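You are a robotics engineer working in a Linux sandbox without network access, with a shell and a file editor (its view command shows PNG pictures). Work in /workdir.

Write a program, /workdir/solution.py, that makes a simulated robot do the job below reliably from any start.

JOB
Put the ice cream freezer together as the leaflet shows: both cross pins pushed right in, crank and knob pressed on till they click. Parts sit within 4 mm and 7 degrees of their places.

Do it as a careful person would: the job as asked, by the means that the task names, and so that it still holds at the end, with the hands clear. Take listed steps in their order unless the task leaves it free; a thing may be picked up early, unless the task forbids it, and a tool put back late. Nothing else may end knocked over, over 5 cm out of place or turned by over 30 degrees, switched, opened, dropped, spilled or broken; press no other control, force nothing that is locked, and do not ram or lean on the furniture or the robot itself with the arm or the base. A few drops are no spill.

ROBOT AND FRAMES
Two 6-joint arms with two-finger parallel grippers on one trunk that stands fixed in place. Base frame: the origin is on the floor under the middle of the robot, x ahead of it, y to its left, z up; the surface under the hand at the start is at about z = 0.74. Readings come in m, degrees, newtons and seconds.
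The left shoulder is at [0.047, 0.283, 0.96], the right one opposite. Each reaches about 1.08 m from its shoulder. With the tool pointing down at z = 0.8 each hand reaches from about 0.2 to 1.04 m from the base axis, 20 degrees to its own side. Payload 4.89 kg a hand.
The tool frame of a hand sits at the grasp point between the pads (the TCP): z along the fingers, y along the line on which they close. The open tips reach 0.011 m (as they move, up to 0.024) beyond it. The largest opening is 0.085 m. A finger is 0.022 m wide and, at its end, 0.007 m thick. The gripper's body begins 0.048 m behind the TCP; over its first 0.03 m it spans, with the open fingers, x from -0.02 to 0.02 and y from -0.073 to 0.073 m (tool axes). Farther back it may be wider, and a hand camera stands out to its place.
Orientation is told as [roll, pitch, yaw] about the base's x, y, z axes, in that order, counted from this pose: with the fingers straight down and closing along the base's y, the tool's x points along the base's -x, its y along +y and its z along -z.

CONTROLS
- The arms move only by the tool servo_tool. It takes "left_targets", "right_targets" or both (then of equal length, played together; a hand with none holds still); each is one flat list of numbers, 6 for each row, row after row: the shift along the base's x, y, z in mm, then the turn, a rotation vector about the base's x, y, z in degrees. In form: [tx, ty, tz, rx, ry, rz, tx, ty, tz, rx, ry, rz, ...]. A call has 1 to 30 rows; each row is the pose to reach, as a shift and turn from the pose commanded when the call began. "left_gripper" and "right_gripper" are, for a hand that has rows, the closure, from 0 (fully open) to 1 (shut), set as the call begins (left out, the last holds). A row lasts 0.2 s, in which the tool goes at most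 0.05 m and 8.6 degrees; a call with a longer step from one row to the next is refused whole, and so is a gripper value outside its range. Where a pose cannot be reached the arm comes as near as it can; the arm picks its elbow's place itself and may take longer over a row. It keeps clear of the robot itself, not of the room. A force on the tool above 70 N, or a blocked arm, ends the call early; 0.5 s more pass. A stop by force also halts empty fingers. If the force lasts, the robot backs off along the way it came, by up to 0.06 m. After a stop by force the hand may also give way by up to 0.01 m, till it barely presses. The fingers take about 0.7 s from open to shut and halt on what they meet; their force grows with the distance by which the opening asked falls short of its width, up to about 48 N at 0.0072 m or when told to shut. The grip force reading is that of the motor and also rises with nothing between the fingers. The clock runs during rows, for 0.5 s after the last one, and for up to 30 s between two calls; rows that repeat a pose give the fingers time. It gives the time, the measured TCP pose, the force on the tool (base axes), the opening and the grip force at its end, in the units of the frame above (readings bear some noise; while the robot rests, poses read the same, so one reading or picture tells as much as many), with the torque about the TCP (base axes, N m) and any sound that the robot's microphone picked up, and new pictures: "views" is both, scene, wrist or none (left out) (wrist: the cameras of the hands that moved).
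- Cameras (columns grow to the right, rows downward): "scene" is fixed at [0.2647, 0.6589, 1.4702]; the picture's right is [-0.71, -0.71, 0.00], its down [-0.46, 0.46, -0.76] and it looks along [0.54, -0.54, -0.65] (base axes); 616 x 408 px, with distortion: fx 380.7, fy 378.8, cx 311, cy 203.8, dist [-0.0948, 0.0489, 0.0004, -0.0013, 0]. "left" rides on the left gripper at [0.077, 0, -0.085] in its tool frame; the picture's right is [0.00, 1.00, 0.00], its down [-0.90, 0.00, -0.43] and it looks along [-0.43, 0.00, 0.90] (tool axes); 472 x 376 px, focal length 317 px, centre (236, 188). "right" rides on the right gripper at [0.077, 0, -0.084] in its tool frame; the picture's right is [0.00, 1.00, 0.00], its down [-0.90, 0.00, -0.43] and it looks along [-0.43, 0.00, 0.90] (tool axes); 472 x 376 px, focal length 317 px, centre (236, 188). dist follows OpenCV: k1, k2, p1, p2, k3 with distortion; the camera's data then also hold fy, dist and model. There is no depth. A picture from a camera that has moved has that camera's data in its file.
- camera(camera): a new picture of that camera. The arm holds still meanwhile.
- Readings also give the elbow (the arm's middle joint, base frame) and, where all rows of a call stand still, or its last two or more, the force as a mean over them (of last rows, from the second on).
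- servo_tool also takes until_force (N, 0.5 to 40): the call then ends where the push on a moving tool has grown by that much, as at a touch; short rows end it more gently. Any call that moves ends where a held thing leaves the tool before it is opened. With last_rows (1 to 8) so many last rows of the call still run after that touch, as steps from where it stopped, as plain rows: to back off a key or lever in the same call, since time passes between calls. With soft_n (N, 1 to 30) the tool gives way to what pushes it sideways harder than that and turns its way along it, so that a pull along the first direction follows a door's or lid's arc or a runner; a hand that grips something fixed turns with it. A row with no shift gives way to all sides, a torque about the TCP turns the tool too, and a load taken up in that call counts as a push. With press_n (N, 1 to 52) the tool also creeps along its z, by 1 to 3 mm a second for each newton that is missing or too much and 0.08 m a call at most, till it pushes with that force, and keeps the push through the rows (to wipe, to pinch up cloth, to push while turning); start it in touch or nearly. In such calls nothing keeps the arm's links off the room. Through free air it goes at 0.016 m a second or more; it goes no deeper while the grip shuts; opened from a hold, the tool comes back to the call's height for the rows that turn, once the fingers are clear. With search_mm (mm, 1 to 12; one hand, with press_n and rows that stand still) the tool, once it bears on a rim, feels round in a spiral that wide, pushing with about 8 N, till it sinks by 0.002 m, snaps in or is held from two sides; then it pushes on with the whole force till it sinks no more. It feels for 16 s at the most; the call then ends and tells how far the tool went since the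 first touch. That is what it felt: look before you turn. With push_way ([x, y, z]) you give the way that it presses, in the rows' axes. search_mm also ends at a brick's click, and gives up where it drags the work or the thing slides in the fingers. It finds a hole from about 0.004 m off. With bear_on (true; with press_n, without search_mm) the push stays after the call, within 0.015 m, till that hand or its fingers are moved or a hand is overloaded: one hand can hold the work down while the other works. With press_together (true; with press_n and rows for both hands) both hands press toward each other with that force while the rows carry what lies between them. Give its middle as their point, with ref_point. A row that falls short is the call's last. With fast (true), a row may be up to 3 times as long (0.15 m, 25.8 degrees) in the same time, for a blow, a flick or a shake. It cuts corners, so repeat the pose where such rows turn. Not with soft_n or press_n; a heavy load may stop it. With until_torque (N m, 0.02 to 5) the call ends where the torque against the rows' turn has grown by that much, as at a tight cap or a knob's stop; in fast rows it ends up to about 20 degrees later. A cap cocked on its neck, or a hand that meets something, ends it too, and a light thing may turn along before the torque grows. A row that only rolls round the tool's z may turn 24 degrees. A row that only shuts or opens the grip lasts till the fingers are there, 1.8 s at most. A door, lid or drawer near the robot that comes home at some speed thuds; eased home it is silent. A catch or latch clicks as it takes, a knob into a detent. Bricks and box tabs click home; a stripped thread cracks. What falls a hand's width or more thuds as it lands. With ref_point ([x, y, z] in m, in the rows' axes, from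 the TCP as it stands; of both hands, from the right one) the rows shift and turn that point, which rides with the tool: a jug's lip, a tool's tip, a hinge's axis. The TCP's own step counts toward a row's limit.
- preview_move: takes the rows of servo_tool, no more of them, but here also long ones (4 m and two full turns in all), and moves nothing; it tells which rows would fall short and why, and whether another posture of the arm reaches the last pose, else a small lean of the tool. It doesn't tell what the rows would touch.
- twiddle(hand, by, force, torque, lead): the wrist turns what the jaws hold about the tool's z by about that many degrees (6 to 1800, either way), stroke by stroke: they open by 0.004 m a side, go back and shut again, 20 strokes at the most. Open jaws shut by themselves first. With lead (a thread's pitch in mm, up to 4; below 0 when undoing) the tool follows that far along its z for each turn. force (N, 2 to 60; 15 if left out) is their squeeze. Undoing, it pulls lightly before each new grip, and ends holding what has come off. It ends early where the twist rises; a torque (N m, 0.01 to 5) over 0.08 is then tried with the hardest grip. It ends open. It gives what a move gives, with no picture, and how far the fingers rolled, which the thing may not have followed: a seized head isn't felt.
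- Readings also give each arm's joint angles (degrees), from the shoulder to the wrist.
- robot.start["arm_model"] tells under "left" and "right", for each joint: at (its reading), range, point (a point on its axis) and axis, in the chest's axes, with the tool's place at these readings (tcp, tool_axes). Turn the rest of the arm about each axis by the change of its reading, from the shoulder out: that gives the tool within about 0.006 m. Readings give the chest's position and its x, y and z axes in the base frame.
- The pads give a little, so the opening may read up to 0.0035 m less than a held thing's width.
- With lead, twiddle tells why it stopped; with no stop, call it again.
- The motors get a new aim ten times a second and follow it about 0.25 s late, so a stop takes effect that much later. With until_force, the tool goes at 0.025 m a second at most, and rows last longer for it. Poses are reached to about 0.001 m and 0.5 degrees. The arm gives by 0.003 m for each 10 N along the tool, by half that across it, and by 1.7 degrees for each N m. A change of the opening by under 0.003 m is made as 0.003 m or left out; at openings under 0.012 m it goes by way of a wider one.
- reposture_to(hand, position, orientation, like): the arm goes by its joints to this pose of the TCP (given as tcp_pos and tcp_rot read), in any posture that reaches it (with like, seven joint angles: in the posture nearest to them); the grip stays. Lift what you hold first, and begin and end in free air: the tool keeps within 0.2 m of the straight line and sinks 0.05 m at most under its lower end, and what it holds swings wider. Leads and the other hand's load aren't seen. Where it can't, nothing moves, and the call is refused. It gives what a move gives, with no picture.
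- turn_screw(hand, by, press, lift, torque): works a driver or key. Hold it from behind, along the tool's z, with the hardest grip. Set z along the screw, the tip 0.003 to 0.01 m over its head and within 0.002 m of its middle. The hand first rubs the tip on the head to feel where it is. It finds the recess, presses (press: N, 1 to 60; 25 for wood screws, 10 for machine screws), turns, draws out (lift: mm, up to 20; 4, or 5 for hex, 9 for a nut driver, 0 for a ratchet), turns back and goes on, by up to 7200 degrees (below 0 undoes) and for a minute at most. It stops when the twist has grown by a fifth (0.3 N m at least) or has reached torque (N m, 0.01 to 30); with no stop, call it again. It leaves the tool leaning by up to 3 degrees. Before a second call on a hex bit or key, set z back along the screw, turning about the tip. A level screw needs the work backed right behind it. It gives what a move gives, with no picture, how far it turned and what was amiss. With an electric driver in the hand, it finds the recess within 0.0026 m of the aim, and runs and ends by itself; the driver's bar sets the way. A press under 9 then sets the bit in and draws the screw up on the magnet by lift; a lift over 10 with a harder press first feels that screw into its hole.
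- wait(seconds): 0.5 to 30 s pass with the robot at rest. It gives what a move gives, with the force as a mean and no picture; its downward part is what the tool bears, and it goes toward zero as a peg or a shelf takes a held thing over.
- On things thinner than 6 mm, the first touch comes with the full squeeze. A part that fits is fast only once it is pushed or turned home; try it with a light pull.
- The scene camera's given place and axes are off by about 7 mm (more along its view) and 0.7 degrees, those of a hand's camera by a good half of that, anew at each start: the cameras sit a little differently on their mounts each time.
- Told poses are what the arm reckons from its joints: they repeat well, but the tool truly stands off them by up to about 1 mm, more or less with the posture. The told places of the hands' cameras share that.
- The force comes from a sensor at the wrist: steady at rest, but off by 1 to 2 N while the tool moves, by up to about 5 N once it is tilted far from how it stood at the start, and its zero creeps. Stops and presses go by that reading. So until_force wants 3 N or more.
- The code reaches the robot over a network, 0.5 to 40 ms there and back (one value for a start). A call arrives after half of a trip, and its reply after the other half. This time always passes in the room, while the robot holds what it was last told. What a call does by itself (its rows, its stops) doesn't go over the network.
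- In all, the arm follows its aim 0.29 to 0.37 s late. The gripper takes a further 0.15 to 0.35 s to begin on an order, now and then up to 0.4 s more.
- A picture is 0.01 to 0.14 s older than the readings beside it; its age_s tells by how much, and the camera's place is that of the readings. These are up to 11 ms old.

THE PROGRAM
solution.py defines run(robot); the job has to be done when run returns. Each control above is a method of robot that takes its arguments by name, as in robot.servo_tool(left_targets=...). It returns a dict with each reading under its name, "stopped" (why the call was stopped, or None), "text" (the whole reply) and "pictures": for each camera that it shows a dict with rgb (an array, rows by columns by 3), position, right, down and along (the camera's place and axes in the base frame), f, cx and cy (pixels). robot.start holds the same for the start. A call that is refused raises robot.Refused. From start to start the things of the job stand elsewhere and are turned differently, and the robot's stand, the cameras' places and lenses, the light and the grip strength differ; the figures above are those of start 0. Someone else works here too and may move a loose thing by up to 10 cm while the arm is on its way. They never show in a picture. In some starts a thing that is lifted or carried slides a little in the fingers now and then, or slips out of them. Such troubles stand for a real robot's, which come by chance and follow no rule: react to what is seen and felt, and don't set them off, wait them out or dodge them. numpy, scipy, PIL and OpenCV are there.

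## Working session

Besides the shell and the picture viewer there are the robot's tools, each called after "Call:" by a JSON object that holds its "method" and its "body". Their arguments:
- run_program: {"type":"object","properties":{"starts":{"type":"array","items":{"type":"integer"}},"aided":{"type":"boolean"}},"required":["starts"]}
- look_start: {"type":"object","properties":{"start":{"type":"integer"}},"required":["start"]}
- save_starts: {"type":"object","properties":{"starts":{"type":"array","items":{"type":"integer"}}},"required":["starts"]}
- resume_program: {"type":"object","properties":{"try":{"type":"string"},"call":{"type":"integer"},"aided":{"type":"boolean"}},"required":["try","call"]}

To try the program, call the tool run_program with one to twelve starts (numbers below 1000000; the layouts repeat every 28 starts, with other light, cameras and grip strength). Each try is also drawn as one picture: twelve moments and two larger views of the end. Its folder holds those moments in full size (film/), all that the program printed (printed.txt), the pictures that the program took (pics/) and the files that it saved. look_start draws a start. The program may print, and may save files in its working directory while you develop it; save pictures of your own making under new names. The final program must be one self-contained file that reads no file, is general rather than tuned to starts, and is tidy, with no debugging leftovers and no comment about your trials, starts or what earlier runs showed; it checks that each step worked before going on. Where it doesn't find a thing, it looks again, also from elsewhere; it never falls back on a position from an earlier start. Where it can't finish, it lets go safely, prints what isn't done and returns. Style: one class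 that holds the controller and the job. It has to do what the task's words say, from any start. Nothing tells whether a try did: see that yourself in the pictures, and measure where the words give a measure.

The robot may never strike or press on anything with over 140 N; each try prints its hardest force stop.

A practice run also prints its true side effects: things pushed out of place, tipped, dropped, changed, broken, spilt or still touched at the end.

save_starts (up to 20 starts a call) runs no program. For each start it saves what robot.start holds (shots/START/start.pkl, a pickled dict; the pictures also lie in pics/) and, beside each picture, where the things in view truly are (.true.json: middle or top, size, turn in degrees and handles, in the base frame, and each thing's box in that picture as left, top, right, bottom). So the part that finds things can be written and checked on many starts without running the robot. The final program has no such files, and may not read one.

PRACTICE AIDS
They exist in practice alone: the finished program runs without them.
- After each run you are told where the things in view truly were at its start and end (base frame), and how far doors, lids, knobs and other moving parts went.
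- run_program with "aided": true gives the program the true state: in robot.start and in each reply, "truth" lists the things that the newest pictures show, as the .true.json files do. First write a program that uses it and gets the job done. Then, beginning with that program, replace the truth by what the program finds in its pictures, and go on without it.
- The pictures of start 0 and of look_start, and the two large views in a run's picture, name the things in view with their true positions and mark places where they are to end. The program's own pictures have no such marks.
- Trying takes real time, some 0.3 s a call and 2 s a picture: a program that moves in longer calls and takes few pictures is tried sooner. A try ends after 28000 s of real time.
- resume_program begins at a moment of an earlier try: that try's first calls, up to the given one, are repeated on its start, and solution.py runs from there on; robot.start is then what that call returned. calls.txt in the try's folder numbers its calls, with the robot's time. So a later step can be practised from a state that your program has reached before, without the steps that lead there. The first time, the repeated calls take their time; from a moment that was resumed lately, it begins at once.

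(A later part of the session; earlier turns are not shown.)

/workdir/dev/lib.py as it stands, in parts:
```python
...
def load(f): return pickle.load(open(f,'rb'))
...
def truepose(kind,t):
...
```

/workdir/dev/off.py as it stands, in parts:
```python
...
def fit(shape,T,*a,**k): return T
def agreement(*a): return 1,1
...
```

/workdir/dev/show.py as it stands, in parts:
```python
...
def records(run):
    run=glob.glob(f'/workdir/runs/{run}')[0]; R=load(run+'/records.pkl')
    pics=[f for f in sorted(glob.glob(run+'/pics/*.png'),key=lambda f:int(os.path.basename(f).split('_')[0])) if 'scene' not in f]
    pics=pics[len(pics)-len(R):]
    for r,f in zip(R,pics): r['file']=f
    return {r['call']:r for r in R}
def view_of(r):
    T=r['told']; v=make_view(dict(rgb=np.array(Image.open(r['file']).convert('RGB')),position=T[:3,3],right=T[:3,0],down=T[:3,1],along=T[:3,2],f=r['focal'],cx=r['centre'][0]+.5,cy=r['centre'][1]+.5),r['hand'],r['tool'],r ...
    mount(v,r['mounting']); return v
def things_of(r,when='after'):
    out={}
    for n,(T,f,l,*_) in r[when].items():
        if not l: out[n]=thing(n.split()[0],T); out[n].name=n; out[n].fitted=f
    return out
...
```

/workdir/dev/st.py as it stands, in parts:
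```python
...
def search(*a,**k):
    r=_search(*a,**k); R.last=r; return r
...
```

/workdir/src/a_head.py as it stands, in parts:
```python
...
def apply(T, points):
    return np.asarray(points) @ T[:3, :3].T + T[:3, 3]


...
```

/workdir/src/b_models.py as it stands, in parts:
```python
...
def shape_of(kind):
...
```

```bash
cd /workdir && cat src/b_models.py; cat dev/st2.py; cat dev/m.py | head -60; sed -n 1,60p dev/wrap.py
```

```text
# ---------------------------------------------------------------- models

RED, BRASS, BEECH, OAK, WALNUT, PAPER, GREY, STEEL, BLACK = range(9)


def lathe(material, profile, sides=32, phase=0.0, at=np.eye(4)):
    """A solid of revolution from a counter-clockwise (radius, height) outline."""
    angles = (np.arange(sides) + phase) * 360 / sides
    corners = np.array([[r * cos(a), r * sin(a), z] for r, z in profile for a in angles])
    faces = [(i + j, i + (j + 1) % sides, i + sides + (j + 1) % sides, i + sides + j)
             for i in range(0, len(corners) - sides, sides) for j in range(sides)]
    return apply(at, corners / 1000)[np.array(faces)], material


def box(material, x, y, z, at=np.eye(4)):
    corners = np.array(list(product(sorted(x), sorted(y), sorted(z))))
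    faces = [(0, 1, 3, 2), (4, 6, 7, 5), (0, 4, 5, 1), (2, 3, 7, 6), (0, 2, 6, 4), (1, 5, 7, 3)]
    return apply(at, corners / 1000)[np.array(faces)], material


def twice(*solids):
    """The solids and their copies half a turn round."""
    return list(solids) + [(faces * [-1, -1, 1], material) for faces, material in solids]


def make_shape(solids, rests=(np.eye(4),), period=360, anchor=(0, 0, 0), spacing=0.002):
    """Edge and surface samples of a model.

    rests: the ways it can lie on a table. period: the turn about z after which
    it looks the same, 0 if round. anchor: a spot in its main material.
    """
    faces = np.concatenate([f for f, _ in solids])
    materials = np.concatenate([[m] * len(f) for f, m in solids])
    normals = unit(np.cross(faces[:, 2] - faces[:, 0], faces[:, 3] - faces[:, 1]))
    shared, edges, surface = {}, [], []
    for i, face in enumerate(faces):
        sides = np.roll(face, -1, 0) - face
        lengths = np.linalg.norm(sides, axis=1)
        for start, side, length in zip(face, sides, lengths):
            key = tuple(sorted(map(tuple, np.round([start, start + side], 6))))
            if length > 1e-6 and shared.setdefault(key, i) != i:
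                n = max(1, int(length / spacing))
                edges += [(*(start + side * (k + 0.5) / n), *(side / n), i, shared[key]) for k in range(n)]
        n, m = np.ceil(np.maximum(lengths[:2], lengths[2:]) / (2.5 * spacing)).astype(int)
        for u, v in product((np.arange(n) + 0.5) / n, (np.arange(m) + 0.5) / m):
            surface.append((*(np.array([1 - u, u, u, 1 - u]) * [1 - v, 1 - v, v, v] @ face), i))
    edges, surface = np.array(edges), np.array(surface)
    between, on_face = edges[:, 6:].astype(int), surface[:, 3].astype(int)
    sharp = np.prod(normals[between], axis=1).sum(1) < 0.85
    corners = np.unique(faces.reshape(-1, 3).round(6), axis=0)
    cloud = np.vstack([edges[sharp, :3], surface[:, :3]])
    cloud = cloud[np.unique((cloud / (1.5 * spacing)).round(), axis=0, return_index=True)[1]]
    middle = (corners.min(0) + corners.max(0)) / 2
    return SimpleNamespace(
        solids=solids, faces=faces, normals=normals, corners=corners, cloud=cloud, middle=middle,
        radius=np.linalg.norm(corners - middle, axis=1).max(),
        edge=edges[:, :3], along=edges[:, 3:6], between=between, sharp=sharp,
        skin=surface[:, :3], skin_normal=normals[on_face], skin_material=materials[on_face],
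        rests=[shifted(rest, -UP * apply(rest, corners)[:, 2].min()) for rest in rests],
        period=period, anchor=np.array(anchor) / 1000, material=solids[0][1], sights={})


def tub_solids():
    def wall(z):
        return 77.7 + 11.4 * z / 135.2

    def band(material, low, high):
        outline = [(wall(low), low), (wall(low) + 0.7, low), (wall(high) + 0.7, high), (wall(high), high)]
        return lathe(material, outline, 16, 0.5)

    staves = [(0, 0), (wall(0), 0), (wall(135.2), 135.2), (wall(135.2) - 10, 135.2), (wall(14) - 10, 14), (0, 14)]
    return [lathe(OAK, staves, 16, 0.5), lathe(STEEL, [(46, 14), (46, 25), (42.5, 25), (42.5, 14)]),
            band(STEEL, 20.6, 34.6), band(STEEL, 101.6, 114.7)] + twice(
        box(STEEL, (77, 99.3), (-20.5, 20.5), (136, 158)), box(STEEL, (99.3, 104), (-20.5, 20.5), (150, 176)),
        box(STEEL, (77, 99.3), (13, 20.5), (158, 176)), box(STEEL, (77, 99.3), (-20.5, -13), (158, 176)),
        box(STEEL, (84.7, 91.7), (20.45, 20.55), (162.8, 169.8)),
        box(STEEL, (84.7, 91.7), (-20.55, -20.45), (162.8, 169.8)),
        box(STEEL, (88, 92.4), (-12, 12), (102, 136)))


def dasher_solids():
    return [lathe(STEEL, [(28.8, 0), (34, 0), (34, 4.5), (28.8, 4.5), (28.8, 0)]),
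            lathe(STEEL, [(4.9, 4.5), (4.9, 179), (3.4, 182), (0, 182)], 24),
            box(STEEL, (-28.8, 28.8), (-4.9, 4.9), (0, 4.5)), box(STEEL, (-13, 13), (-3, 3), (68, 79))] + twice(
        box(STEEL, (13, 15.5), (-6.4, 6.4), (60, 84)), box(STEEL, (31, 33.5), (-6.4, 6.4), (60, 84)),
        box(STEEL, (15.5, 31), (4.2, 6.4), (60, 84)), box(STEEL, (15.5, 31), (-6.4, -4.2), (60, 84)))


@lru_cache(None)
def shape_of(kind):
    upright, lying, inverted = np.eye(4), turn(x=90), turn(x=180)
    if kind == 'tub':
        return make_shape(tub_solids(), period=180, anchor=(0, 0, 100), spacing=0.0025)
    if kind == 'can':
        return make_shape([lathe(GREY, [(39, 116), (36, 116), (36, 4), (0, 4)], 48),
                           lathe(STEEL, [(0, 0), (39, 0), (39, 116), (38.9, 116)], 48)],
                          (upright, lying, inverted), 0, (0, 0, 116))
    if kind == 'dasher':
        return make_shape(dasher_solids(), [upright] + [turn(x=99.7) @ turn(z=a) for a in (0, 30, 60, 120, 150)]
                          + [turn(x=90) @ turn(z=90)], 180, (0, 0, 70))
    if kind == 'paddle':
        return make_shape([box(BEECH, (-7, 7), (-3, 3), (0, 100))], (lying, turn(y=90), upright), 180, (0, 0, 50))
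    if kind == 'paddle ends':
        return make_shape([box(BEECH, (-6.7, 6.7), (-2.7, 2.7), z) for z in ((0, 0.5), (99.5, 100))], spacing=0.001)
    if kind == 'lid':
        outline = [(0, 0), (42.5, 0), (42.5, 12.5), (14.8, 12.5), (14.8, 32), (7.2, 32), (5.3, 30), (5.3, 12)]
        return make_shape([lathe(STEEL, outline, 48)], (upright, inverted), 0, (0, 0, 12))
    if kind == 'frame':
        hub = lathe(RED, [(0, 0), (23.9, 0), (23.9, 24), (7.4, 24), (5.3, 22), (5.3, 1)])
        return make_shape([hub] + twice(box(RED, (21.4, 99), (-10.7, 10.7), (0, 15.5)),
                                        box(RED, (84.4, 91.9), (-10.75, 10.75), (4.3, 11.7))),
                          (upright, inverted, turn(y=7.7) @ lying), 180, (0, 0, 16))
    if kind == 'pin':
        return make_shape([lathe(BRASS, [(0, -20), (9, -20), (9, 0), (0, 0)], 8, 0.5),
                           lathe(STEEL, [(2.7, 0), (2.7, 34.6), (0.9, 38), (0, 38)], 16)],
                          (lying, upright), 45, (0, 0, -10))
    if kind == 'crank':
        hub = [(5.2, 15), (5.2, 1.5), (6.7, 0), (12.7, 0), (12.7, 20), (8, 24), (0, 24)]
        return make_shape([lathe(RED, hub), box(RED, (11.2, 56.7), (-6, 6), (0.2, 8.6)),
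                           lathe(RED, [(0, 0), (11, 0), (11, 9), (0, 9)], 24, at=mm(x=66)),
                           lathe(STEEL, [(3.8, 9), (3.8, 33), (0, 33)], 16, at=mm(x=66))],
                          (upright, turn(y=1.5) @ lying, turn(y=1.5) @ turn(x=-90)), anchor=(0, 0, 10))
    if kind == 'knob':
        outline = [(4.2, 15), (4.2, 1.2), (5.4, 0), (11.2, 0), (11.2, 24.5), (14, 33.7), (12.3, 41), (5.6, 45), (0, 45)]
        return make_shape([lathe(BEECH, outline, 24)], (turn(x=84.8), upright), 0, (0, 0, 25))
    if kind == 'holder':
        return make_shape([box(WALNUT, (-29.5, 29.5), (-50, 50), (0, 14))]
                          + twice(box(WALNUT, (-12.6, 12.6), (19.5, 36.5), (14, 35.5))), period=180, anchor=(0, 0, 14))
    if kind == 'leaflet':
        # It faces the robot, give or take 60 degrees.
        return make_shape([box(PAPER, (-210, 210), (0, 3), (0, 305), turn(x=-30))],
                          [turn(z=-150)], 120, (0, 25, 43), 0.005)
    raise KeyError(kind)


def levelled(shape, T, floor):
    """The nearest pose in which the shape rests on a level floor."""
    up = max((rest[2, :3] for rest in shape.rests), key=T[2, :3].dot)
    T = stepped(T, np.r_[0, 0, 0, np.degrees(np.cross(T[:3, :3] @ up, UP))])
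    return shifted(T, UP * (floor - apply(T, shape.corners)[:, 2].min()))


def fingertip(opening):
    """How far the fingertips reach beyond the TCP at this opening."""
    return np.sqrt(0.0575 ** 2 - (opening / 2 - 0.0057) ** 2) - 0.033


@lru_cache(None)
def hand_boxes(opening_mm):
    """The hand in its tool frame as (x, y, z spans, pose); the two pads come first."""
    def link(start, end, half_width):
        dy, dz = np.subtract(end, start)
        return ((-half_width, half_width), (-6, 6), (-6, np.hypot(dy, dz) + 6),
                mm(0, *start) @ turn(x=-np.degrees(np.arctan2(dy, dz))))

    inner, tip, level = opening_mm / 2, 1000 * fingertip(opening_mm / 1000), np.eye(4)
    drive = 46 * (1 - opening_mm / 85.4) - 11
    knuckle, wrist = (30.6 + 32 * cos(drive), -83.5 + 32 * sin(drive)), (inner + 7.5, tip - 44.5)
    heel = (inner + 25.5, tip - 51)
    finger = [((-11, 11), (inner, inner + 7.5), (tip - 37.5, tip), level),
              ((-8, 8), (inner + 7, inner + 14), (tip - 40, tip - 7), level),
              link(wrist, heel, 14), link((13.2, -77.5), wrist, 19.5), link(knuckle, heel, 14),
              link((30.6, -83.5), knuckle, 7)]
    body = [((-20, 20), (-36, 36), (-90, -65), level), ((-36, 36), (-43, 43), (-115, -88), level),
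            ((-39, 39), (-39, 39), (-200, -105), level), ((-56, -30), (-21, 21), (-126, -80), level),
            ((-15, 15), (-15, 15), (-28, 2), mm(77, 0, -85) @ turn(y=-25.5)),
            ((30, 90), (-8, 8), (-128, -100), level)]
    return [(x, y, z, side @ at) for x, y, z, at in finger for side in (level, turn(z=180))] + body


def pad_edges(opening):
    """The finger pads' edges that stand out against the table, in the tool frame."""
    inner, tip = 500 * opening + 0.15, 1000 * fingertip(opening)
    lines = [((-11, inner, tip - 28), (-11, inner, tip - 5)), ((-7, inner, tip - 0.5), (7, inner, tip - 0.5)),
             ((10, inner + 1.5, tip - 2), (10, inner + 5.5, tip - 2))]
    points = np.array([np.linspace(*line, 12) * [1, side, 1] for line in lines for side in (1, -1)]) / 1000
    return SimpleNamespace(edge=points.reshape(-1, 3), along=np.gradient(points, axis=1).reshape(-1, 3))


def hidden(shape, eye, points):
    """Which points the shape hides from the eye, all in the shape's own frame."""
    rays, faces = points - eye, shape.faces - eye
    depth = (faces[:, 0] * shape.normals).sum(1)
    front = depth < 0
    faces, reach = faces[front], 1 - 0.0006 / np.linalg.norm(rays, axis=1, keepdims=True)
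    covered = rays * reach @ shape.normals[front].T < depth[front]
    for wall in np.cross(faces, np.roll(faces, -1, 1)).transpose(1, 0, 2):
        covered &= rays @ wall.T <= 1e-14
    return covered.any(1)


def in_sight(shape, eye):
    """Visible edge samples, which of them are outline, and some visible surface samples."""
    facing = np.einsum('ij,ikj->ik', shape.edge - eye, shape.normals[shape.between]) < 0
    outline = facing[:, 0] != facing[:, 1]
    edge = np.flatnonzero(outline | shape.sharp & facing[:, 0])
    edge = edge[~hidden(shape, eye, shape.edge[edge])]
    skin = thinned(np.flatnonzero((unit(eye - shape.skin) * shape.skin_normal).sum(1) > 0.3), 200)
    return edge, outline[edge], skin[~hidden(shape, eye, shape.skin[skin])]


def roughly_in_sight(shape, eye):
    """As in_sight, but remembered for similar viewpoints."""
    offset = eye - shape.middle
    key = (*np.round(unit(offset) * 6), round(2 * np.log(np.linalg.norm(offset))))
    if key not in shape.sights:
        shape.sights[key] = in_sight(shape, eye)
    return shape.sights[key]


def thinned(items, count):
    """At most count of the items, evenly scattered."""
    if len(items) <= count:
        return items
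    return items[(np.arange(count) * 0.618034 % 1 * len(items)).astype(int)]


from st import *
run,name=sys.argv[1:3]
G=FreezerAssembly.discover.__globals__
def dbg(shape,rests,spots,views,others,**k):
    if shape is shape_of(name):
        tr=[q for r in list(j.R.values())[:10] for q in r['truth'] if q['name'].split()[-1]==name][0]
        T=truepose(name,tr)[0]; print('true',T[:3,3],tr['yaw'],agreement(shape,T,views,others)); T=fit(shape,T,views,others); print('fitted',T[:3,3],agreement(shape,T,views,others),[np.round(agreement(shape,T,[v],others),2).tolist() for v in views])
        print('spot dist',np.linalg.norm(spots-apply(T,shape.anchor)[:2],axis=1).min())
        bv=_search.__globals__['best_voted']
        def bv2(shape,trials,views,masks,count,apart):
            P=np.vstack([p for _,p in trials]); print('trials',len(trials),'nearest place',np.linalg.norm(P-apply(T,shape.anchor),axis=1).min())
            B=bv(shape,trials,views,masks,count,apart)
            for b in B:
                f=fit(shape,b,views,others); print(b[:3,3],np.degrees(np.arctan2(b[1,0],b[0,0])).round(),f[:3,3],np.round(agreement(shape,f,views,others),2))
            sys.exit()
        _search.__globals__['best_voted']=bv2
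    r=_search(shape,rests,spots,views,others,**k); R.last=r; return r
from st import _search
G['search']=dbg
j=Q(run); j.out=[]; j.take_stock()
# m.py run:call[r|b] ... [crop=name:size sc= cols=]
from show import *
o=dict(x.split('=') for x in sys.argv[1:] if '=' in x); ims=[]
for a in [x for x in sys.argv[1:] if '=' not in x]:
    run,c,*cr=a.split(':'); R=records(run); mode='raw' if c.endswith('r') else 'before' if c.endswith('b') else 'after'
    r=R[int(c.rstrip('rb'))]; v=view_of(r); th=things_of(r,'after' if mode=='raw' else mode); crop=None; L=list(th.values())
    if cr or 'crop' in o:
        n,size=cr or o['crop'].split(':'); n=n.replace('_',' '); L.sort(key=lambda t:t.name!=n); crop=(int(size),int(size))
    ims.append(overlay(v,L,float(o.get('sc',1.2)),crop,float(o.get('gamma',0.8)),mode!='raw'))
montage(ims,min(len(ims),int(o.get('cols',3))))


# ======== DEV WRAPPER ========
import pickle, time, traceback, os
np.set_printoptions(precision=2, suppress=True, linewidth=220)
LOG = open('log.txt', 'w')
def rpy(T): return Rotation.from_matrix(T[:3, :3] @ DOWN[:3, :3].T).as_euler('xyz', degrees=True)
def fmt(a):
    if isinstance(a, np.ndarray) and a.shape == (4, 4):
        return f'<{a[0,3]*1000:.0f} {a[1,3]*1000:.0f} {a[2,3]*1000:.0f} lean{np.degrees(np.arccos(min(1,abs(a[2,2])))):.0f} yaw{rpy(a)[2]:.0f}>'
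    if isinstance(a, np.ndarray): return '[' + ' '.join(f'{x:.1f}' if abs(a).max() > 1 or len(a) > 2 else f'{x:.2f}' for x in a) + ']'
    if isinstance(a, (float, np.floating)): return f'{a:.2f}'
    return str(a)
class Proxy:
    def __init__(s, r, n): s.r = r; s.n = n; s.start = r.start; s.Refused = r.Refused; s.job = None; s.truth = None; s.pics = 0; s.t = 0
    def __getattr__(s, name):
        def call(**k):
            s.job.flush()
            out = getattr(s.r, name)(**k); s.n += 1; h = s.job.hand
            if 'truth' in out and out.get('pictures'): s.truth = out['truth']
            if name != 'camera':
                s.t = out['t']
                rows = len(k.get(h + '_targets', ())) // 6
                opts = {a: b for a, b in k.items() if 'targets' not in a and a != 'push_way'}
                known = ('t', 'stopped', 'text', 'pictures', 'truth', 'stops so far', 'chest position', 'chest axes')
                extra = {a: b for a, b in out.items() if a not in known and not a.startswith(('left_', 'right_'))}
                extra = {a: b for a, b in extra.items() if 'joints allow' not in a and 'stopped in' not in a}
                o = ' '.join(f"{a.split('_')[-1][0]}{b:.2f}" if isinstance(b, float) else f'{a[0]}{b}' for a, b in opts.items())
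                v = lambda x, f: ' '.join(format(q, f) for q in x)
                stop = (out['stopped'] or '').split('):')[-1].split(';')[0].replace(' the force on the tool changed by as much as was asked', 'TOUCH')
                LOG.write(f"   [{s.n}] {h[0]}{rows} {o} p {v(np.array(out[h+'_tcp_pos'])*1000,'.1f')} r {v(out[h+'_tcp_rot'],'.0f')} F {v(out.get(h+'_mean force', out[h+'_wrist_force']),'.0f')} w{out[h+'_width']*1000:.1f}{' T'+v(out[h+'_torque'],'.2f') if 'press_n' in k else ''} {stop} {extra or ''}\n")
            else: s.pics += 1
            LOG.flush()
            return out
        return call
class Dev(FreezerAssembly):
    def snapshot(s): return {n: (t.pose.copy(), t.fitted, t.lost, t.carrier) for n, t in s.things.items()}
    def flush(s):
        if s.records and 'after' not in s.records[-1]: s.records[-1]['after'] = s.snapshot()
    def note(s, *a): LOG.write(f'{s.robot.n} ' + ' '.join(map(fmt, a)) + '\n'); LOG.flush()
    def look(s, *a, **k):
        v = super().look(*a, **k)
        s.records.append(dict(call=s.robot.n, k=s.robot.pics, hand=v.hand, tool=v.tool, opening=v.opening, told=v.told, mounting=s.mounting[v.hand].copy(),
                              focal=v.focal, centre=v.centre, before=s.snapshot(), load=s.load and s.load.name, truth=s.robot.truth))
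        return v
    def compare(s, *names):
        for name in names:
            t = s.things[name]; c = apply(t.pose, t.shape.corners); c = (c.min(0) + c.max(0)) / 2
            cands = [q for q in s.robot.truth or [] if q['name'].split()[-1] == t.kind]
            if cands:
                q = min(cands, key=lambda q: np.linalg.norm(q['centre'] - c))
                LOG.seek(LOG.tell() - 1); LOG.write(f" | err {fmt((c - q['centre']) * 1000)} y{q['yaw']:.0f} t{q['tilt']} z{q.get('foot_top_z')[0]*1000:.0f}\n")
    def track(s, thing, *a, **k):
        ok = super().track(thing, *a, **k); s.compare(thing.name); return ok
    def measure_load(s, *a, **k):
        r = super().measure_load(*a, **k); s.compare(s.load.name); return r
    def standing_out(s, thing, *a):
        r = super().standing_out(thing, *a); s.compare(thing.name); return r
    skip = None
    def persist(s, step, *a):
```

```bash
cd /workdir/dev && sed -n 60,120p wrap.py; cat show.py; sed -n 1,40p off.py; python m.py 029_start58:69r 029_start58:71r 029_start58:73r 029_start58:82r sc=1.0 cols=2
```

```text
    def persist(s, step, *a):
        if s.skip is not None and s.skip != a: return
        s.skip = None; s.current = a
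        state = {k: v for k, v in vars(s).items() if k not in ('robot', 'reading', 'records', 'things', 'load', 'grasp', 'origin', 'skip')}
        pickle.dump((state, s.snapshot(), s.robot.n), open(f'state_{s.robot.n}.pkl', 'wb'))
        s.note('=====', step.__name__, *a, 'call', s.robot.n, 'cpu', time.process_time())
        if STOP and STOP in a: raise LookupError('dev stop')
        def logged(*a):
            try: return step(*a)
            except Exception as e:
                s.note('!!!!', repr(e))
                if type(e) not in (RuntimeError, LookupError): traceback.print_exc()
                raise
        return super().persist(logged, *a)
    def take_stock(s):
        if not RESUME: return super().take_stock()
        state, snap, n = pickle.load(open(RESUME, 'rb')); vars(s).update(state); s.robot.n = n
        for name, (T, fitted, lost, carrier) in snap.items():
            s.add(name, T, carrier); vars(s.things[name]).update(fitted=fitted, lost=lost)
        s.skip = state['current']
        s.aim = s.tool
def run(robot):
    p = Proxy(robot, 0)
    if RESUME:
        p.start = dict(robot.start if 'left_tcp_pos' in robot.start else robot.wait(seconds=0.5))
        p.start['pictures'] = {h: dict(right=[1, 0, 0], down=[0, 1, 0], along=[0, 0, 1], position=[0, 0, 0]) for h in SIDE}
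    j = Dev(p); p.job = j; j.records = []
    try: j.run()
    finally:
        j.flush(); pickle.dump(j.records, open('records.pkl', 'wb'))
        print(f'calls {p.n} pics {p.pics} t {p.t:.0f} cpu {time.process_time():.0f} MB {__import__("resource").getrusage(0).ru_maxrss//1024}')
# show.py RUN call [call...] [after|before|raw] [crop=NAME:size] [sc=2] [cols=2] : overlays
from lib import *
def records(run):
    run=glob.glob(f'/workdir/runs/{run}')[0]; R=load(run+'/records.pkl')
    pics=[f for f in sorted(glob.glob(run+'/pics/*.png'),key=lambda f:int(os.path.basename(f).split('_')[0])) if 'scene' not in f]
    pics=pics[len(pics)-len(R):]
    for r,f in zip(R,pics): r['file']=f
    return {r['call']:r for r in R}
def view_of(r):
    T=r['told']; v=make_view(dict(rgb=np.array(Image.open(r['file']).convert('RGB')),position=T[:3,3],right=T[:3,0],down=T[:3,1],along=T[:3,2],f=r['focal'],cx=r['centre'][0]+.5,cy=r['centre'][1]+.5),r['hand'],r['tool'],r['opening'])
    mount(v,r['mounting']); return v
def things_of(r,when='after'):
    out={}
    for n,(T,f,l,*_) in r[when].items():
        if not l: out[n]=thing(n.split()[0],T); out[n].name=n; out[n].fitted=f
    return out
if __name__=='__main__':
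    R=records(sys.argv[1]); o=dict(x.split('=') for x in sys.argv[2:] if '=' in x); ims=[]
    for c in [x for x in sys.argv[2:] if '=' not in x]:
        mode='raw' if c.endswith('r') else 'before' if c.endswith('b') else 'after'
        r=R[int(c.rstrip('rb'))]; v=view_of(r); th=things_of(r,'after' if mode=='raw' else mode); crop=None; L=list(th.values())
        if 'crop' in o:
            n,size=o['crop'].replace('_',' ').split(':'); L.sort(key=lambda t:t.name!=n); crop=(int(size),int(size))
        ims.append(overlay(v,L,float(o.get('sc',1.4)),crop,float(o.get('gamma',0.8)),mode!='raw'))
    montage(ims,min(len(ims),int(o.get('cols',2))))
# offline stub of the robot with perfect perception
from lib import *
import json
exec(''.join(open(f).read() for f in sorted(glob.glob('/workdir/src/[e-z]_*.py'))))
def rpy(T): return Rotation.from_matrix(T[:3,:3]@DOWN[:3,:3].T).as_euler('xyz',degrees=True)
def desc(T): return f"({T[0,3]:.2f},{T[1,3]:.2f} lean {np.degrees(np.arccos(-T[2,2].clip(-1,1))):.0f} yaw {rpy(T)[2]:.0f})"
VERB=os.environ.get('V')
class Off(FreezerAssembly):
    def __init__(s):
        st={'pictures':{h:dict(right=[1,0,0],down=[0,1,0],along=[0,0,1],position=[0,0,0]) for h in SIDE}}
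        s.reading=st
        for h in SIDE: s.put(h,tool_pose((0.42,0.6*SIDE[h],1.12)),MAX_OPENING)
        super().__init__(SimpleNamespace(start=st,Refused=ZeroDivisionError)); s.rows=0; s.log=[]; s.want=None
    def put(s,h,T,w): s.reading.update({h+'_tcp_pos':T[:3,3],h+'_tcp_rot':rpy(T),h+'_width':w,h+'_wrist_force':[0,0,0],'stopped':None})
    def play(s,poses,opening=None,**k):
        if not poses: return False
        w=s.opening if opening is None else opening
        if opening==0 and s.want: w=s.want.width-0.0007
        for a,b in zip([s.aim]+poses,poses): assert gap(a,b)[0]<=50 and gap(a,b)[1]<=8.6,gap(a,b)
        if posture(s.hand,np.array(poses)).span.max()>0.814: s.log.append('OUT OF REACH')
        s.rows+=len(poses); s.put(s.hand,poses[-1],w); s.aim=poses[-1]
        if 'press_n' in k: s.clicked=True
        if s.load: s.load.pose=s.tool@s.in_hand
        return False
    def look(s): return SimpleNamespace(tool=s.aim,camera=s.aim@mm(77,0,-85)@turn(y=-25.5))
    def review(s,*a): pass
    def survey(s,*a): return []
    def track(s,*a,**k): return True
    def find_label(s,*a): return True
    def standing_out(s,*a): return 0.0
    def measure_load(s,*a): pass
    def take_stock(s): pass
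    def grip(s,t,m,*a,**k): s.want=m.grasp; r=super().grip(t,m,*a,**k); s.want=None; return r
    def drag(s,t): s.log.append('DRAG '+t.name); super().drag(t); t.lost=False
    def note(s,*a):
        if a[0]=='plan': s.log.append(f'{a[1]}[{a[4][0]}{a[2]} {a[3]:.1f}]'+(desc(a[5])+desc(a[6]) if VERB else ''))
        if a[0]=='site': s.log.append(f'site{a[1].round(2)}{a[2] or ""}')
def fit(shape,T,*a,**k): return T
def agreement(*a): return 1,1
def from_state(f):
```

View /workdir/dev/v.png

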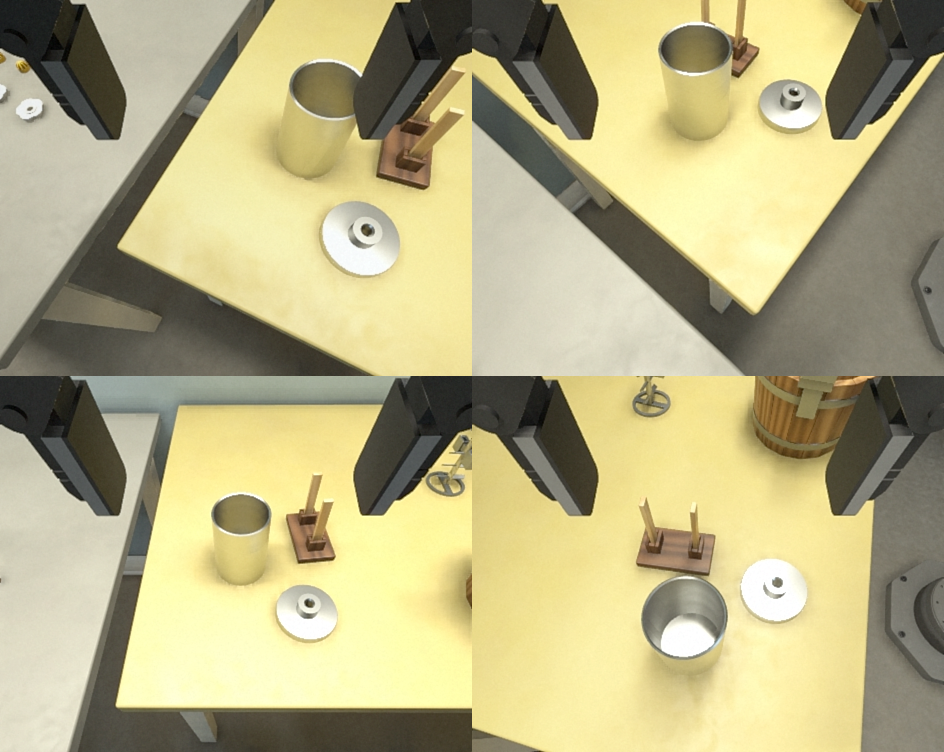

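```bash
cd /workdir/dev && cat > sk.py <<'EOF'
# sk.py RUN name calls(comma) radius : replay a seek
from show import *
import off, glob, sys
from off import Off, FreezerAssembly
run,name,calls,radius=sys.argv[1:5]; calls=list(map(int,calls.split(',')))
R=records(run); views=[view_of(R[c]) for c in calls]
sts=sorted(glob.glob(f'/workdir/runs/{run}/state_*.pkl'),key=lambda f:int(f.split('_')[-1][:-4]))
state,snap,n=load(sts[0]); table=state['table']
th=things_of(R[calls[-1]],'before'); T0=R[calls[-1]]['before'][name][0]; kind=name.split()[0]; shape=shape_of(kind)
others=[t for n,t in th.items() if n!=name]
spots=table.spots; spots=spots[np.linalg.norm(spots-apply(T0,shape.anchor)[:2],axis=1)<float(radius)]
tr=[q for c in calls for q in R[c]['truth'] if q['name'].split()[-1]==kind]
print([(q['centre'],q['yaw'],q['tilt']) for q in tr[-1:]])
G=search.__globals__; bv=G['best_voted']
TT=truepose(kind,tr[-1])[0]
if TT is not None: print('true',TT[:3,3],agreement(shape,TT,views,others))
def bv2(shape,trials,views,masks,count,apart):
    if TT is not None:
        P=np.vstack([p for _,p in trials]); print('trials',len(trials),'nearest place',np.linalg.norm(P-apply(TT,shape.anchor),axis=1).min())
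    B=bv(shape,trials,views,masks,count,apart)
    for b in B:
        f=fit(shape,b,views,others); print(b[:3,3],b[:3,2].round(2),f[:3,3],np.round(agreement(shape,f,views,others),2))
    return B
G['best_voted']=bv2
t0=time.time(); s,T=search(shape,shape.rests,spots,views,others); print(s,T[:3,3],T[:3,2],time.time()-t0)
EOF
python sk.py 029_start58 can 69,71 0.25; python sk.py 029_start58 can 73,76,78,80,82,85,88,90,92,94 2
```

```text
[([0.805, 0.447, 0.798], 21.0, 0)]
true [0.805 0.447 0.74 ] (np.float64(0.6429954488254958), 1.7857142857142856)
trials 641 nearest place 0.022671568097508036
[0.864 0.714 0.779] [-0.16 -0.99  0.  ] [0.867 0.711 0.779] [0.18 1.43]
[0.474 0.57  0.779] [1. 0. 0.] [0.475 0.57  0.779] [0.32 1.28]
[0.476 0.445 0.779] [0.98 0.18 0.  ] [0.477 0.444 0.779] [0.21 1.13]
[0.474 0.465 0.779] [1. 0. 0.] [0.473 0.464 0.779] [0.27 1.74]
[0.88  0.711 0.779] [ 0. -1.  0.] [0.883 0.712 0.779] [0.25 1.62]
[0.479 0.34  0.779] [1. 0. 0.] [0.482 0.339 0.779] [0.41 0.98]
0.35163390335264 [0.482 0.339 0.779] [ 1.    -0.013 -0.017] 1.6955764293670654
[([0.805, 0.447, 0.798], 21.0, 0)]
true [0.805 0.447 0.74 ] (np.float64(0.7708808960566577), 3.2695974576271185)
trials 2480 nearest place 0.010198039027185676
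[1.314 0.214 0.779] [-0.33 -0.94  0.  ] [1.3   0.234 0.779] [0.38 3.17]
[1.265 0.056 0.779] [ 0. -1.  0.] [1.297 0.047 0.779] [0.54 1.58]
[ 1.296 -0.059  0.779] [-0.18  0.98  0.  ] [ 1.3   -0.069  0.779] [0.46 1.66]
[1.332 0.126 0.779] [-0.49 -0.87  0.  ] [1.327 0.13  0.779] [0.26 2.7 ]
[1.314 0.129 0.779] [-0.33 -0.94  0.  ] [1.312 0.141 0.779] [0.3  2.89]
[1.16  0.127 0.779] [0.86 0.5  0.  ] [1.156 0.129 0.779] [0.11 3.48]
0.4926808048089396 [1.297 0.047 0.779] [ 0.026 -1.    -0.   ] 12.075087785720825
```

```bash
cd /workdir && cat src/d_plan.py; sed -n 40,60p dev/off.py; ls dev; grep -n "" runs/029_start50/log.txt | sed -n '/install dasher/,+42p' | cut -c1-170
```

```text
# ---------------------------------------------------------------- arm, hand and grasps

UPPER_ARM, FOREARM = 0.425, 0.392
ROOMY = 0.025


def posture(hand, tools):
    """The arm's posture for one or many tool poses, elbow up."""
    side, across, ahead = SIDE[hand], tools[..., :3, 0], tools[..., :3, 2]
    base = np.array([0.06, 0.42 * side, 0.96])
    wrist = tools[..., :3, 3] - 0.242 * ahead - base
    heading = np.arctan2(wrist[..., 1], wrist[..., 0]) + side * np.arcsin(
        np.minimum(1, 0.134 / np.hypot(wrist[..., 0], wrist[..., 1])))
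    outward = np.stack([np.cos(heading), np.sin(heading), 0 * heading], -1)
    normal = np.cross(UP, outward)
    link = unit(np.cross(ahead, normal))
    joint = wrist - 0.1 * link
    return SimpleNamespace(
        base=base, outward=outward, wrist=base + wrist, joint=base + joint,
        forearm_end=base + joint + 0.134 * side * normal,
        span=np.hypot((joint * outward).sum(-1), joint[..., 2]), swing=abs((ahead * normal).sum(-1)),
        roll=side * np.degrees(np.arctan2((np.cross(link, across) * ahead).sum(-1), -(link * across).sum(-1))))


def strain(hand, tools):
    """A cost for awkward postures; infinite where the arm does not get there."""
    arm = posture(hand, tools)
    lean = np.degrees(np.arccos(np.clip(-tools[..., 2, 2], -1, 1)))
    cost = (lean / 30) ** 2 + 2 * ramp(arm.span, 0.78, 0.806) ** 2 + (arm.roll / 150) ** 2
    return np.where((arm.span < 0.806) & (arm.span > 0.3) & (abs(arm.roll) < 165) & (arm.swing < 0.9), cost, np.inf)


def within_reach(hand, tool):
    """The pose, drawn toward the shoulder as far as the arm needs."""
    for _ in range(40):
        arm = posture(hand, tool)
        if arm.span < 0.81:
            break
        tool = shifted(tool, -arm.outward * (arm.span - 0.809))
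    return tool


@lru_cache(None)
def hand_hull(opening_mm):
    """The hand's boxes as arrays, with their corners."""
    boxes = hand_boxes(opening_mm)
    spans = np.array([b[:3] for b in boxes]) / 1000
    frames = np.array([inverse(b[3] @ pose(span.mean(1))) for b, span in zip(boxes, spans)])
    corners = np.vstack([apply(b[3], list(product(*span))) for b, span in zip(boxes, spans)])
    return frames[:, :3, :3].reshape(-1, 3), frames[:, :3, 3].ravel(), np.ptp(spans, axis=2).ravel() / 2, corners


def hand_clearance(tool, opening, cloud):
    """The distance from the hand to the nearest point of the cloud, ROOMY at most."""
    axes, offsets, halves, corners = hand_hull(round(opening * 1000))
    local = (cloud - tool[:3, 3]) @ tool[:3, :3]
    local = local[((local > corners.min(0) - ROOMY) & (local < corners.max(0) + ROOMY)).all(1)]
    outside = np.maximum(abs(local @ axes.T + offsets) - halves, 0).reshape(-1, 3)
    return np.sqrt(np.einsum('ij,ij->i', outside, outside).min(initial=ROOMY ** 2))


def arm_clearance(hand, tool, cloud):
    """The same for the wrist and the forearm, with the table."""
    arm = posture(hand, tool)
    along = unit(arm.forearm_end - arm.base)
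    run = (arm.span ** 2 + UPPER_ARM ** 2 - FOREARM ** 2) / (2 * arm.span)
    elbow = arm.base + run * along + np.sqrt(max(0, UPPER_ARM ** 2 - run ** 2)) * unit(UP - along[2] * along)
    chain = np.array([apply(tool, [0, 0, -0.19]), arm.wrist, arm.joint, arm.forearm_end, elbow])
    radius = 0.075
    nearest = min(ROOMY, chain[:, 2].min() - radius - TABLE)
    cloud = cloud[cloud[:, 2] > chain[:, 2].min() - radius - ROOMY]
    for start, link, thickness in zip(chain, np.diff(chain, axis=0), (0.06, radius, radius, 0.06)):
        offsets = cloud - start
        offsets -= np.clip(offsets @ link / (link @ link), 0, 1)[:, None] * link
        nearest = min(nearest, np.linalg.norm(offsets, axis=1).min(initial=1) - thickness)
    return nearest


def headroom(tools, opening):
    """The height of the hand's lowest corner over the table."""
    return (tools[..., 2, :3] @ hand_hull(round(opening * 1000))[3].T).min(-1) + tools[..., 2, 3] - TABLE


def grip_site(centre, axes, width, leans=range(-60, 61, 15), depths=(7,), at=np.eye(4), slack=22, cost=0.0, final=True):
    """Grasps on a spot of a part (mm): from above, closing at these azimuths, leaning about the closing line.

    slack is the extra opening on the way in; final says whether the part can be fitted with them.
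    """
    return [SimpleNamespace(
        pose=at @ mm(*centre) @ turn(z=axis - 90) @ turn(y=lean) @ DOWN @ mm(z=depth - 1000 * fingertip(width / 1000)),
        width=width / 1000, opening=min(MAX_OPENING, (width + slack) / 1000), pivot=apply(at @ mm(*centre), np.zeros(3)),
        cost=cost + 0.3 * rank, final=final, fits=None)
        for axis, lean, (rank, depth) in product(axes, leans, enumerate(depths))]


@lru_cache(None)
def grasps_of(kind):
    round_about, ends, sides = range(0, 360, 15), (0, 180), (90, 270)
    every_lean, steep = range(-180, 180, 10), range(-50, 51, 10)
    if kind == 'tub':
        return [grasp for stave in range(16) if stave % 8
                for grasp in grip_site((0, 0, 0), ends, 10, range(-30, 31, 10), (14,), slack=30,
                                       at=turn(z=22.5 * stave) @ mm(81.2, 0, 120) @ turn(y=4.8))]
    if kind == 'can':
        return (grip_site((0, 0, 100), round_about, 78, range(-40, 41, 10), (10,))
                + grip_site((0, 0, 85), round_about, 78, [a for a in range(-120, 121, 15) if abs(a) > 40], (10,), final=False)
                + grip_site((0, 0, -25), round_about, 78, range(-60, 61, 15), (10,), turn(x=180), final=False))
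    if kind == 'dasher':
        return grip_site((0, 0, 160), round_about, 9.8, (*steep, -60, 60, -90, 90), (9,), slack=30)
    if kind == 'paddle':
        return [grasp for end, side, lean in product((mm(z=100), turn(x=180)), ends, (30, 40, 50, 60))
                for spot, depth, cost in (((0, 0, -7), 6, 0), ((0, 1.4 - 11 * cos(lean), -9 - 11 * sin(lean)), 0, 2))
                for grasp in grip_site(spot, [0], 14, [lean], [depth], end @ turn(z=side), slack=16, cost=cost)
                + grip_site(spot, [180], 14, [-lean], [depth], end @ turn(z=side), slack=16, cost=cost)]
    if kind == 'lid':
        return grip_site((0, 0, 25), round_about, 29.6, steep, (7, 3))
    if kind == 'frame':
        return (grip_site((0, 0, 15), (90, 270), 47.8, steep, (8, 4))
                + grip_site((0, 0, 15), (60, 75, 105, 120, 240, 255, 285, 300), 47.8, steep, (8, 4), cost=0.4)
                + [grasp for x in (-50, 50) for grasp in
                   grip_site((x, 0, 9), sides, 21.4, steep, (5,), cost=1, final=False)])
    if kind == 'pin':
        return ([grasp for rank, z in enumerate((-13, -16)) for grasp in
                 grip_site((0, 0, z), range(0, 360, 45), 16.6, every_lean, (5.5, 2), slack=18, cost=0.3 * rank)]
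                + grip_site((0, 9, 0), sides, 58, every_lean, (5.5, 3), turn(x=90), slack=14, cost=2, final=False))
    if kind == 'crank':
        return (grip_site((0, 0, 13), sides, 25.4, steep, (8, 4))
                + grip_site((0, 0, 13), (60, 75, 105, 120, 240, 255, 285, 300), 25.4, steep, (8, 4), cost=0.5)
                + [grasp for rank, z in enumerate((21.5, 23.5)) for grasp in
                   grip_site((0, 0, z), ends, 25.4, [a for a in every_lean if 30 <= abs(a) <= 110], (7.5, 4.5),
                             slack=16, cost=0.3 * rank, final=False)]
                + [grasp for side in (90, -90) for grasp in
                   grip_site((33, 0, 0), sides, 8.4, steep, (5,), mm(z=4.4) @ turn(x=side), cost=1, final=False)])
    if kind == 'knob':
        return (grip_site((0, 0, 33.7), round_about, 28, range(-20, 21, 10), (7, 4), slack=20)
                + grip_site((0, 0, 33.7), round_about, 28, [a for a in range(-90, 91, 10) if abs(a) > 20], (7, 4),
                            slack=20, final=False)
                + grip_site((0, 22.5, 0), sides, 45, every_lean, (6,), turn(x=90), slack=14, cost=2, final=False))
    raise KeyError(kind)


def suits(grasp, shape):
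    """Whether the hand gets to this grasp and closes on it without touching the part elsewhere."""
    if grasp.fits is None:
        grasp.fits = (hand_clearance(grasp.pose, grasp.width + 0.004, shape.cloud) > 0
                      and all(hand_clearance(grasp.pose @ mm(z=-back), grasp.opening, shape.cloud) > 0.002
                              for back in (0, 15, 30)))
    return grasp.fits


def line(start, end, step=0.03, angle=7.0):
    change = difference(end, start)
    count = int(max(gap(end, start) / [1000 * step, angle])) + 1
    return [stepped(start, change * k / count) for k in range(1, count + 1)]


def sweep(hand, start, end, pivot, step):
    """Poses that take the pivot (tool frame) straight across, turning the way round that the wrist allows."""
    spin = Rotation.from_matrix(end[:3, :3] @ start[:3, :3].T)
    _, _, z, w = spin.as_quat()
    short = (2 * np.degrees(np.arctan2(z, w)) + 180) % 360 - 180
    lean = Rotation.from_matrix(turn(z=-short)[:3, :3] @ spin.as_matrix()).as_rotvec(degrees=True)
    a, b = apply(start, pivot), apply(end, pivot)
    for yaw in (short, short - np.copysign(360, short)):
        count = int(max(np.linalg.norm(b - a) / step, np.hypot(yaw, np.linalg.norm(lean)) / 7)) + 1
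        poses = []
        for t in np.arange(1, count + 1) / count:
            rotation = (turn(z=yaw * t) @ turn(*lean * t) @ start)[:3, :3]
            poses.append(within_reach(hand, pose(a + (b - a) * t - rotation @ pivot, rotation)))
        arm = posture(hand, np.array([start] + poses))
        if abs(np.diff(arm.roll)).max() < 45 and abs(arm.roll[1:]).max() < 173 and arm.swing.max() < 0.94:
            return poses
    return None


def from_state(f):
    state,snap,n=load(f); j=Off(); j.table=state['table']
    for name,(T,fitted,lost,c) in snap.items(): j.add(name,T,c if isinstance(c,str) else None); vars(j.things[name]).update(fitted=fitted,lost=lost)
    return j
base.py
cal_0.pkl
cal_6.pkl
e1.py
e2.py
e3.py
ed.py
geo.py
hand.py
joint.pkl
joint.py
lib.py
m.py
m0.png
m1.png
m2.png
mem.py
models.py
o1
o2
off.py
ov1.py
show.py
sk.py
st.py
st2.py
stock0.pkl
stock1.pkl
stock10.pkl
stock11.pkl
stock2.pkl
stock3.pkl
stock4.pkl
stock5.pkl
stock6.pkl
stock7.pkl
stock8.pkl
stock9.pkl
sum.sh
sv.py
t1.py
t2.py
t3.py
t4.py
t5.py
t6.py
t7.py
tab.py
u.py
v.png
v2.png
wrap.py
73:66 ===== install dasher call 66 cpu 51.24
74:66 plan dasher 0 2.05 left <1000 147 914 lean30 yaw-31> <742 20 932 lean30 yaw0>
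75:   [67] r22 g0.00 p 420.0 -600.5 1119.4 r 0 -0 0 F 0 0 0 w85.3  
76:   [68] l19 g0.00 p 973.1 162.5 1066.0 r -0 -30 -31 F -0 0 -1 w85.3  
77:69 track dasher 0.78 0.65 [-0.6 0.2 -0.9 0.0 -0.0 0.1] | err [0.8 -0.2 -0.0] y59 t0 z740
78:   [70] l1 g0.53 p 973.1 162.6 1066.1 r -0 -30 -31 F -1 0 -1 w40.0  
79:   [71] l3 u12 g0.53 p 973.1 162.6 965.4 r -0 -30 -31 F -1 -0 -0 w40.0  
80:72 track dasher 0.81 0.96 [0.1 0.5 0.1 -0.1 -0.1 -0.1] | err [0.9 0.3 0.1] y59 t0 z740
81:72 track dasher 0.79 1.60 [0.0 -0.1 -0.0 0.1 0.0 0.1] | err [0.9 0.2 0.0] y59 t0 z740
82:   [73] l6 u5 p 998.7 147.3 913.5 r -0 -30 -31 F -1 -0 -1 w40.0  
83:   [74] l4 g1.00 p 998.5 147.4 913.6 r 0 -30 -31 F -1 -0 -0 w9.9  
84:74 closed 9.90 9.80
85:75 gripped 0.79 [-0.2 -0.0 0.2 -0.0 -0.0 -0.2]
86:   [76] l5  p 998.8 147.3 943.1 r 0 -30 -31 F -1 -0 -3 w9.9  
87:77 load dasher 0.77 | err [-0.2 0.3 0.5] y59 t0 z769
88:   [78] l16  p 997.1 147.9 1045.2 r 0 -30 -31 F -1 0 -1 w0.0  the held thing left the tool 
89:   [79] l4  p 993.4 148.0 1084.8 r 0 -30 -31 F -1 -0 -1 w0.0  
90:79 !!!! RuntimeError('the dasher slipped out')
91:   [80] l10 g0.00 p 652.5 64.6 1088.1 r 0 -0 -25 F 0 -0 -0 w85.3  
92:   [82] l12 g0.00 p 680.9 -62.5 1088.3 r 0 -0 50 F -0 0 -0 w85.3  
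93:83 track tub 0.93 1.86 [0.6 0.6 -1.2 0.2 -0.1 0.4] | err [0.3 -0.4 -0.4] y-90 t0 z740
94:83 plan dasher 0 1.90 left <998 144 913 lean30 yaw-1> <743 16 931 lean30 yaw31>
95:   [84] l11 g0.00 p 968.0 144.8 1065.0 r 0 -30 -1 F -1 -1 -1 w85.3  
96:85 track dasher 0.05 0.62 [4.6 -3.0 -0.1 0.1 0.2 -3.5] | err [-123.1 73.2 70.0] y59 t99 z701
97:   [86] l3 g0.00 p 838.0 142.8 1065.4 r -0 -15 -0 F -1 -0 -1 w85.3  
98:   [87] l3 u12 g0.00 p 838.2 143.0 970.9 r -0 -15 0 F -1 -1 -0 w85.3  
99:   [89] l12 g0.00 p 949.5 352.4 979.9 r -0 -30 -75 F -1 0 -1 w85.3  
100:   [90] l2 u12 g0.00 p 949.5 352.4 921.0 r 0 -30 -75 F -1 0 -0 w85.3  
101:91 seek dasher 0.82 <1049 109 776 lean81 yaw-121>
102:   [92] l9 g1.00 p 1045.9 112.1 980.4 r 0 -45 -30 F -2 -1 -1 w0.0  
103:   [93] l3 u12 g1.00 p 1045.8 112.1 854.2 r 0 -45 -30 F -1 -0 -1 w0.0  
104:   [94] l3 u3 p 1045.8 113.2 832.2 r 0 -45 -30 F -2 0 0 w0.0  
105:   [95] l11 p4 p 1042.4 152.5 811.2 r 0 -45 -30 F -2 -0 -1 w0.0 T-0.09 -0.19 0.20  
106:   [96] l3  p 1042.4 152.6 840.8 r 0 -45 -30 F -1 -0 -2 w0.0  
107:   [97] l9 g0.00 p 909.3 109.4 980.6 r -0 -30 0 F -0 -1 -1 w85.3  
108:   [98] l2 u12 g0.00 p 908.8 109.6 920.3 r -0 -30 0 F -1 -1 -0 w85.3  
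109:99 seek dasher 0.71 <1048 109 776 lean81 yaw-121>
110:   [100] l7 g1.00 p 1044.9 112.8 980.1 r -0 -45 -30 F -1 -0 -1 w0.0  
111:   [101] l3 u12 g1.00 p 1045.1 112.3 854.8 r -0 -45 -30 F -1 -0 -1 w0.0  
112:   [102] l3 u3 p 1044.9 112.0 832.6 r -0 -45 -30 F -1 0 -1 w0.0  
113:   [103] l12 p4 p 1040.5 151.9 807.8 r -0 -45 -30 F -1 -0 -1 w0.0 T-0.09 -0.16 0.18  
114:   [104] l3  p 1040.6 151.7 837.0 r -0 -45 -30 F -1 -0 -2 w0.0  
115:   [105] l9 g0.00 p 907.0 110.0 980.0 r 0 -30 -0 F -1 -1 -1 w84.8  
```

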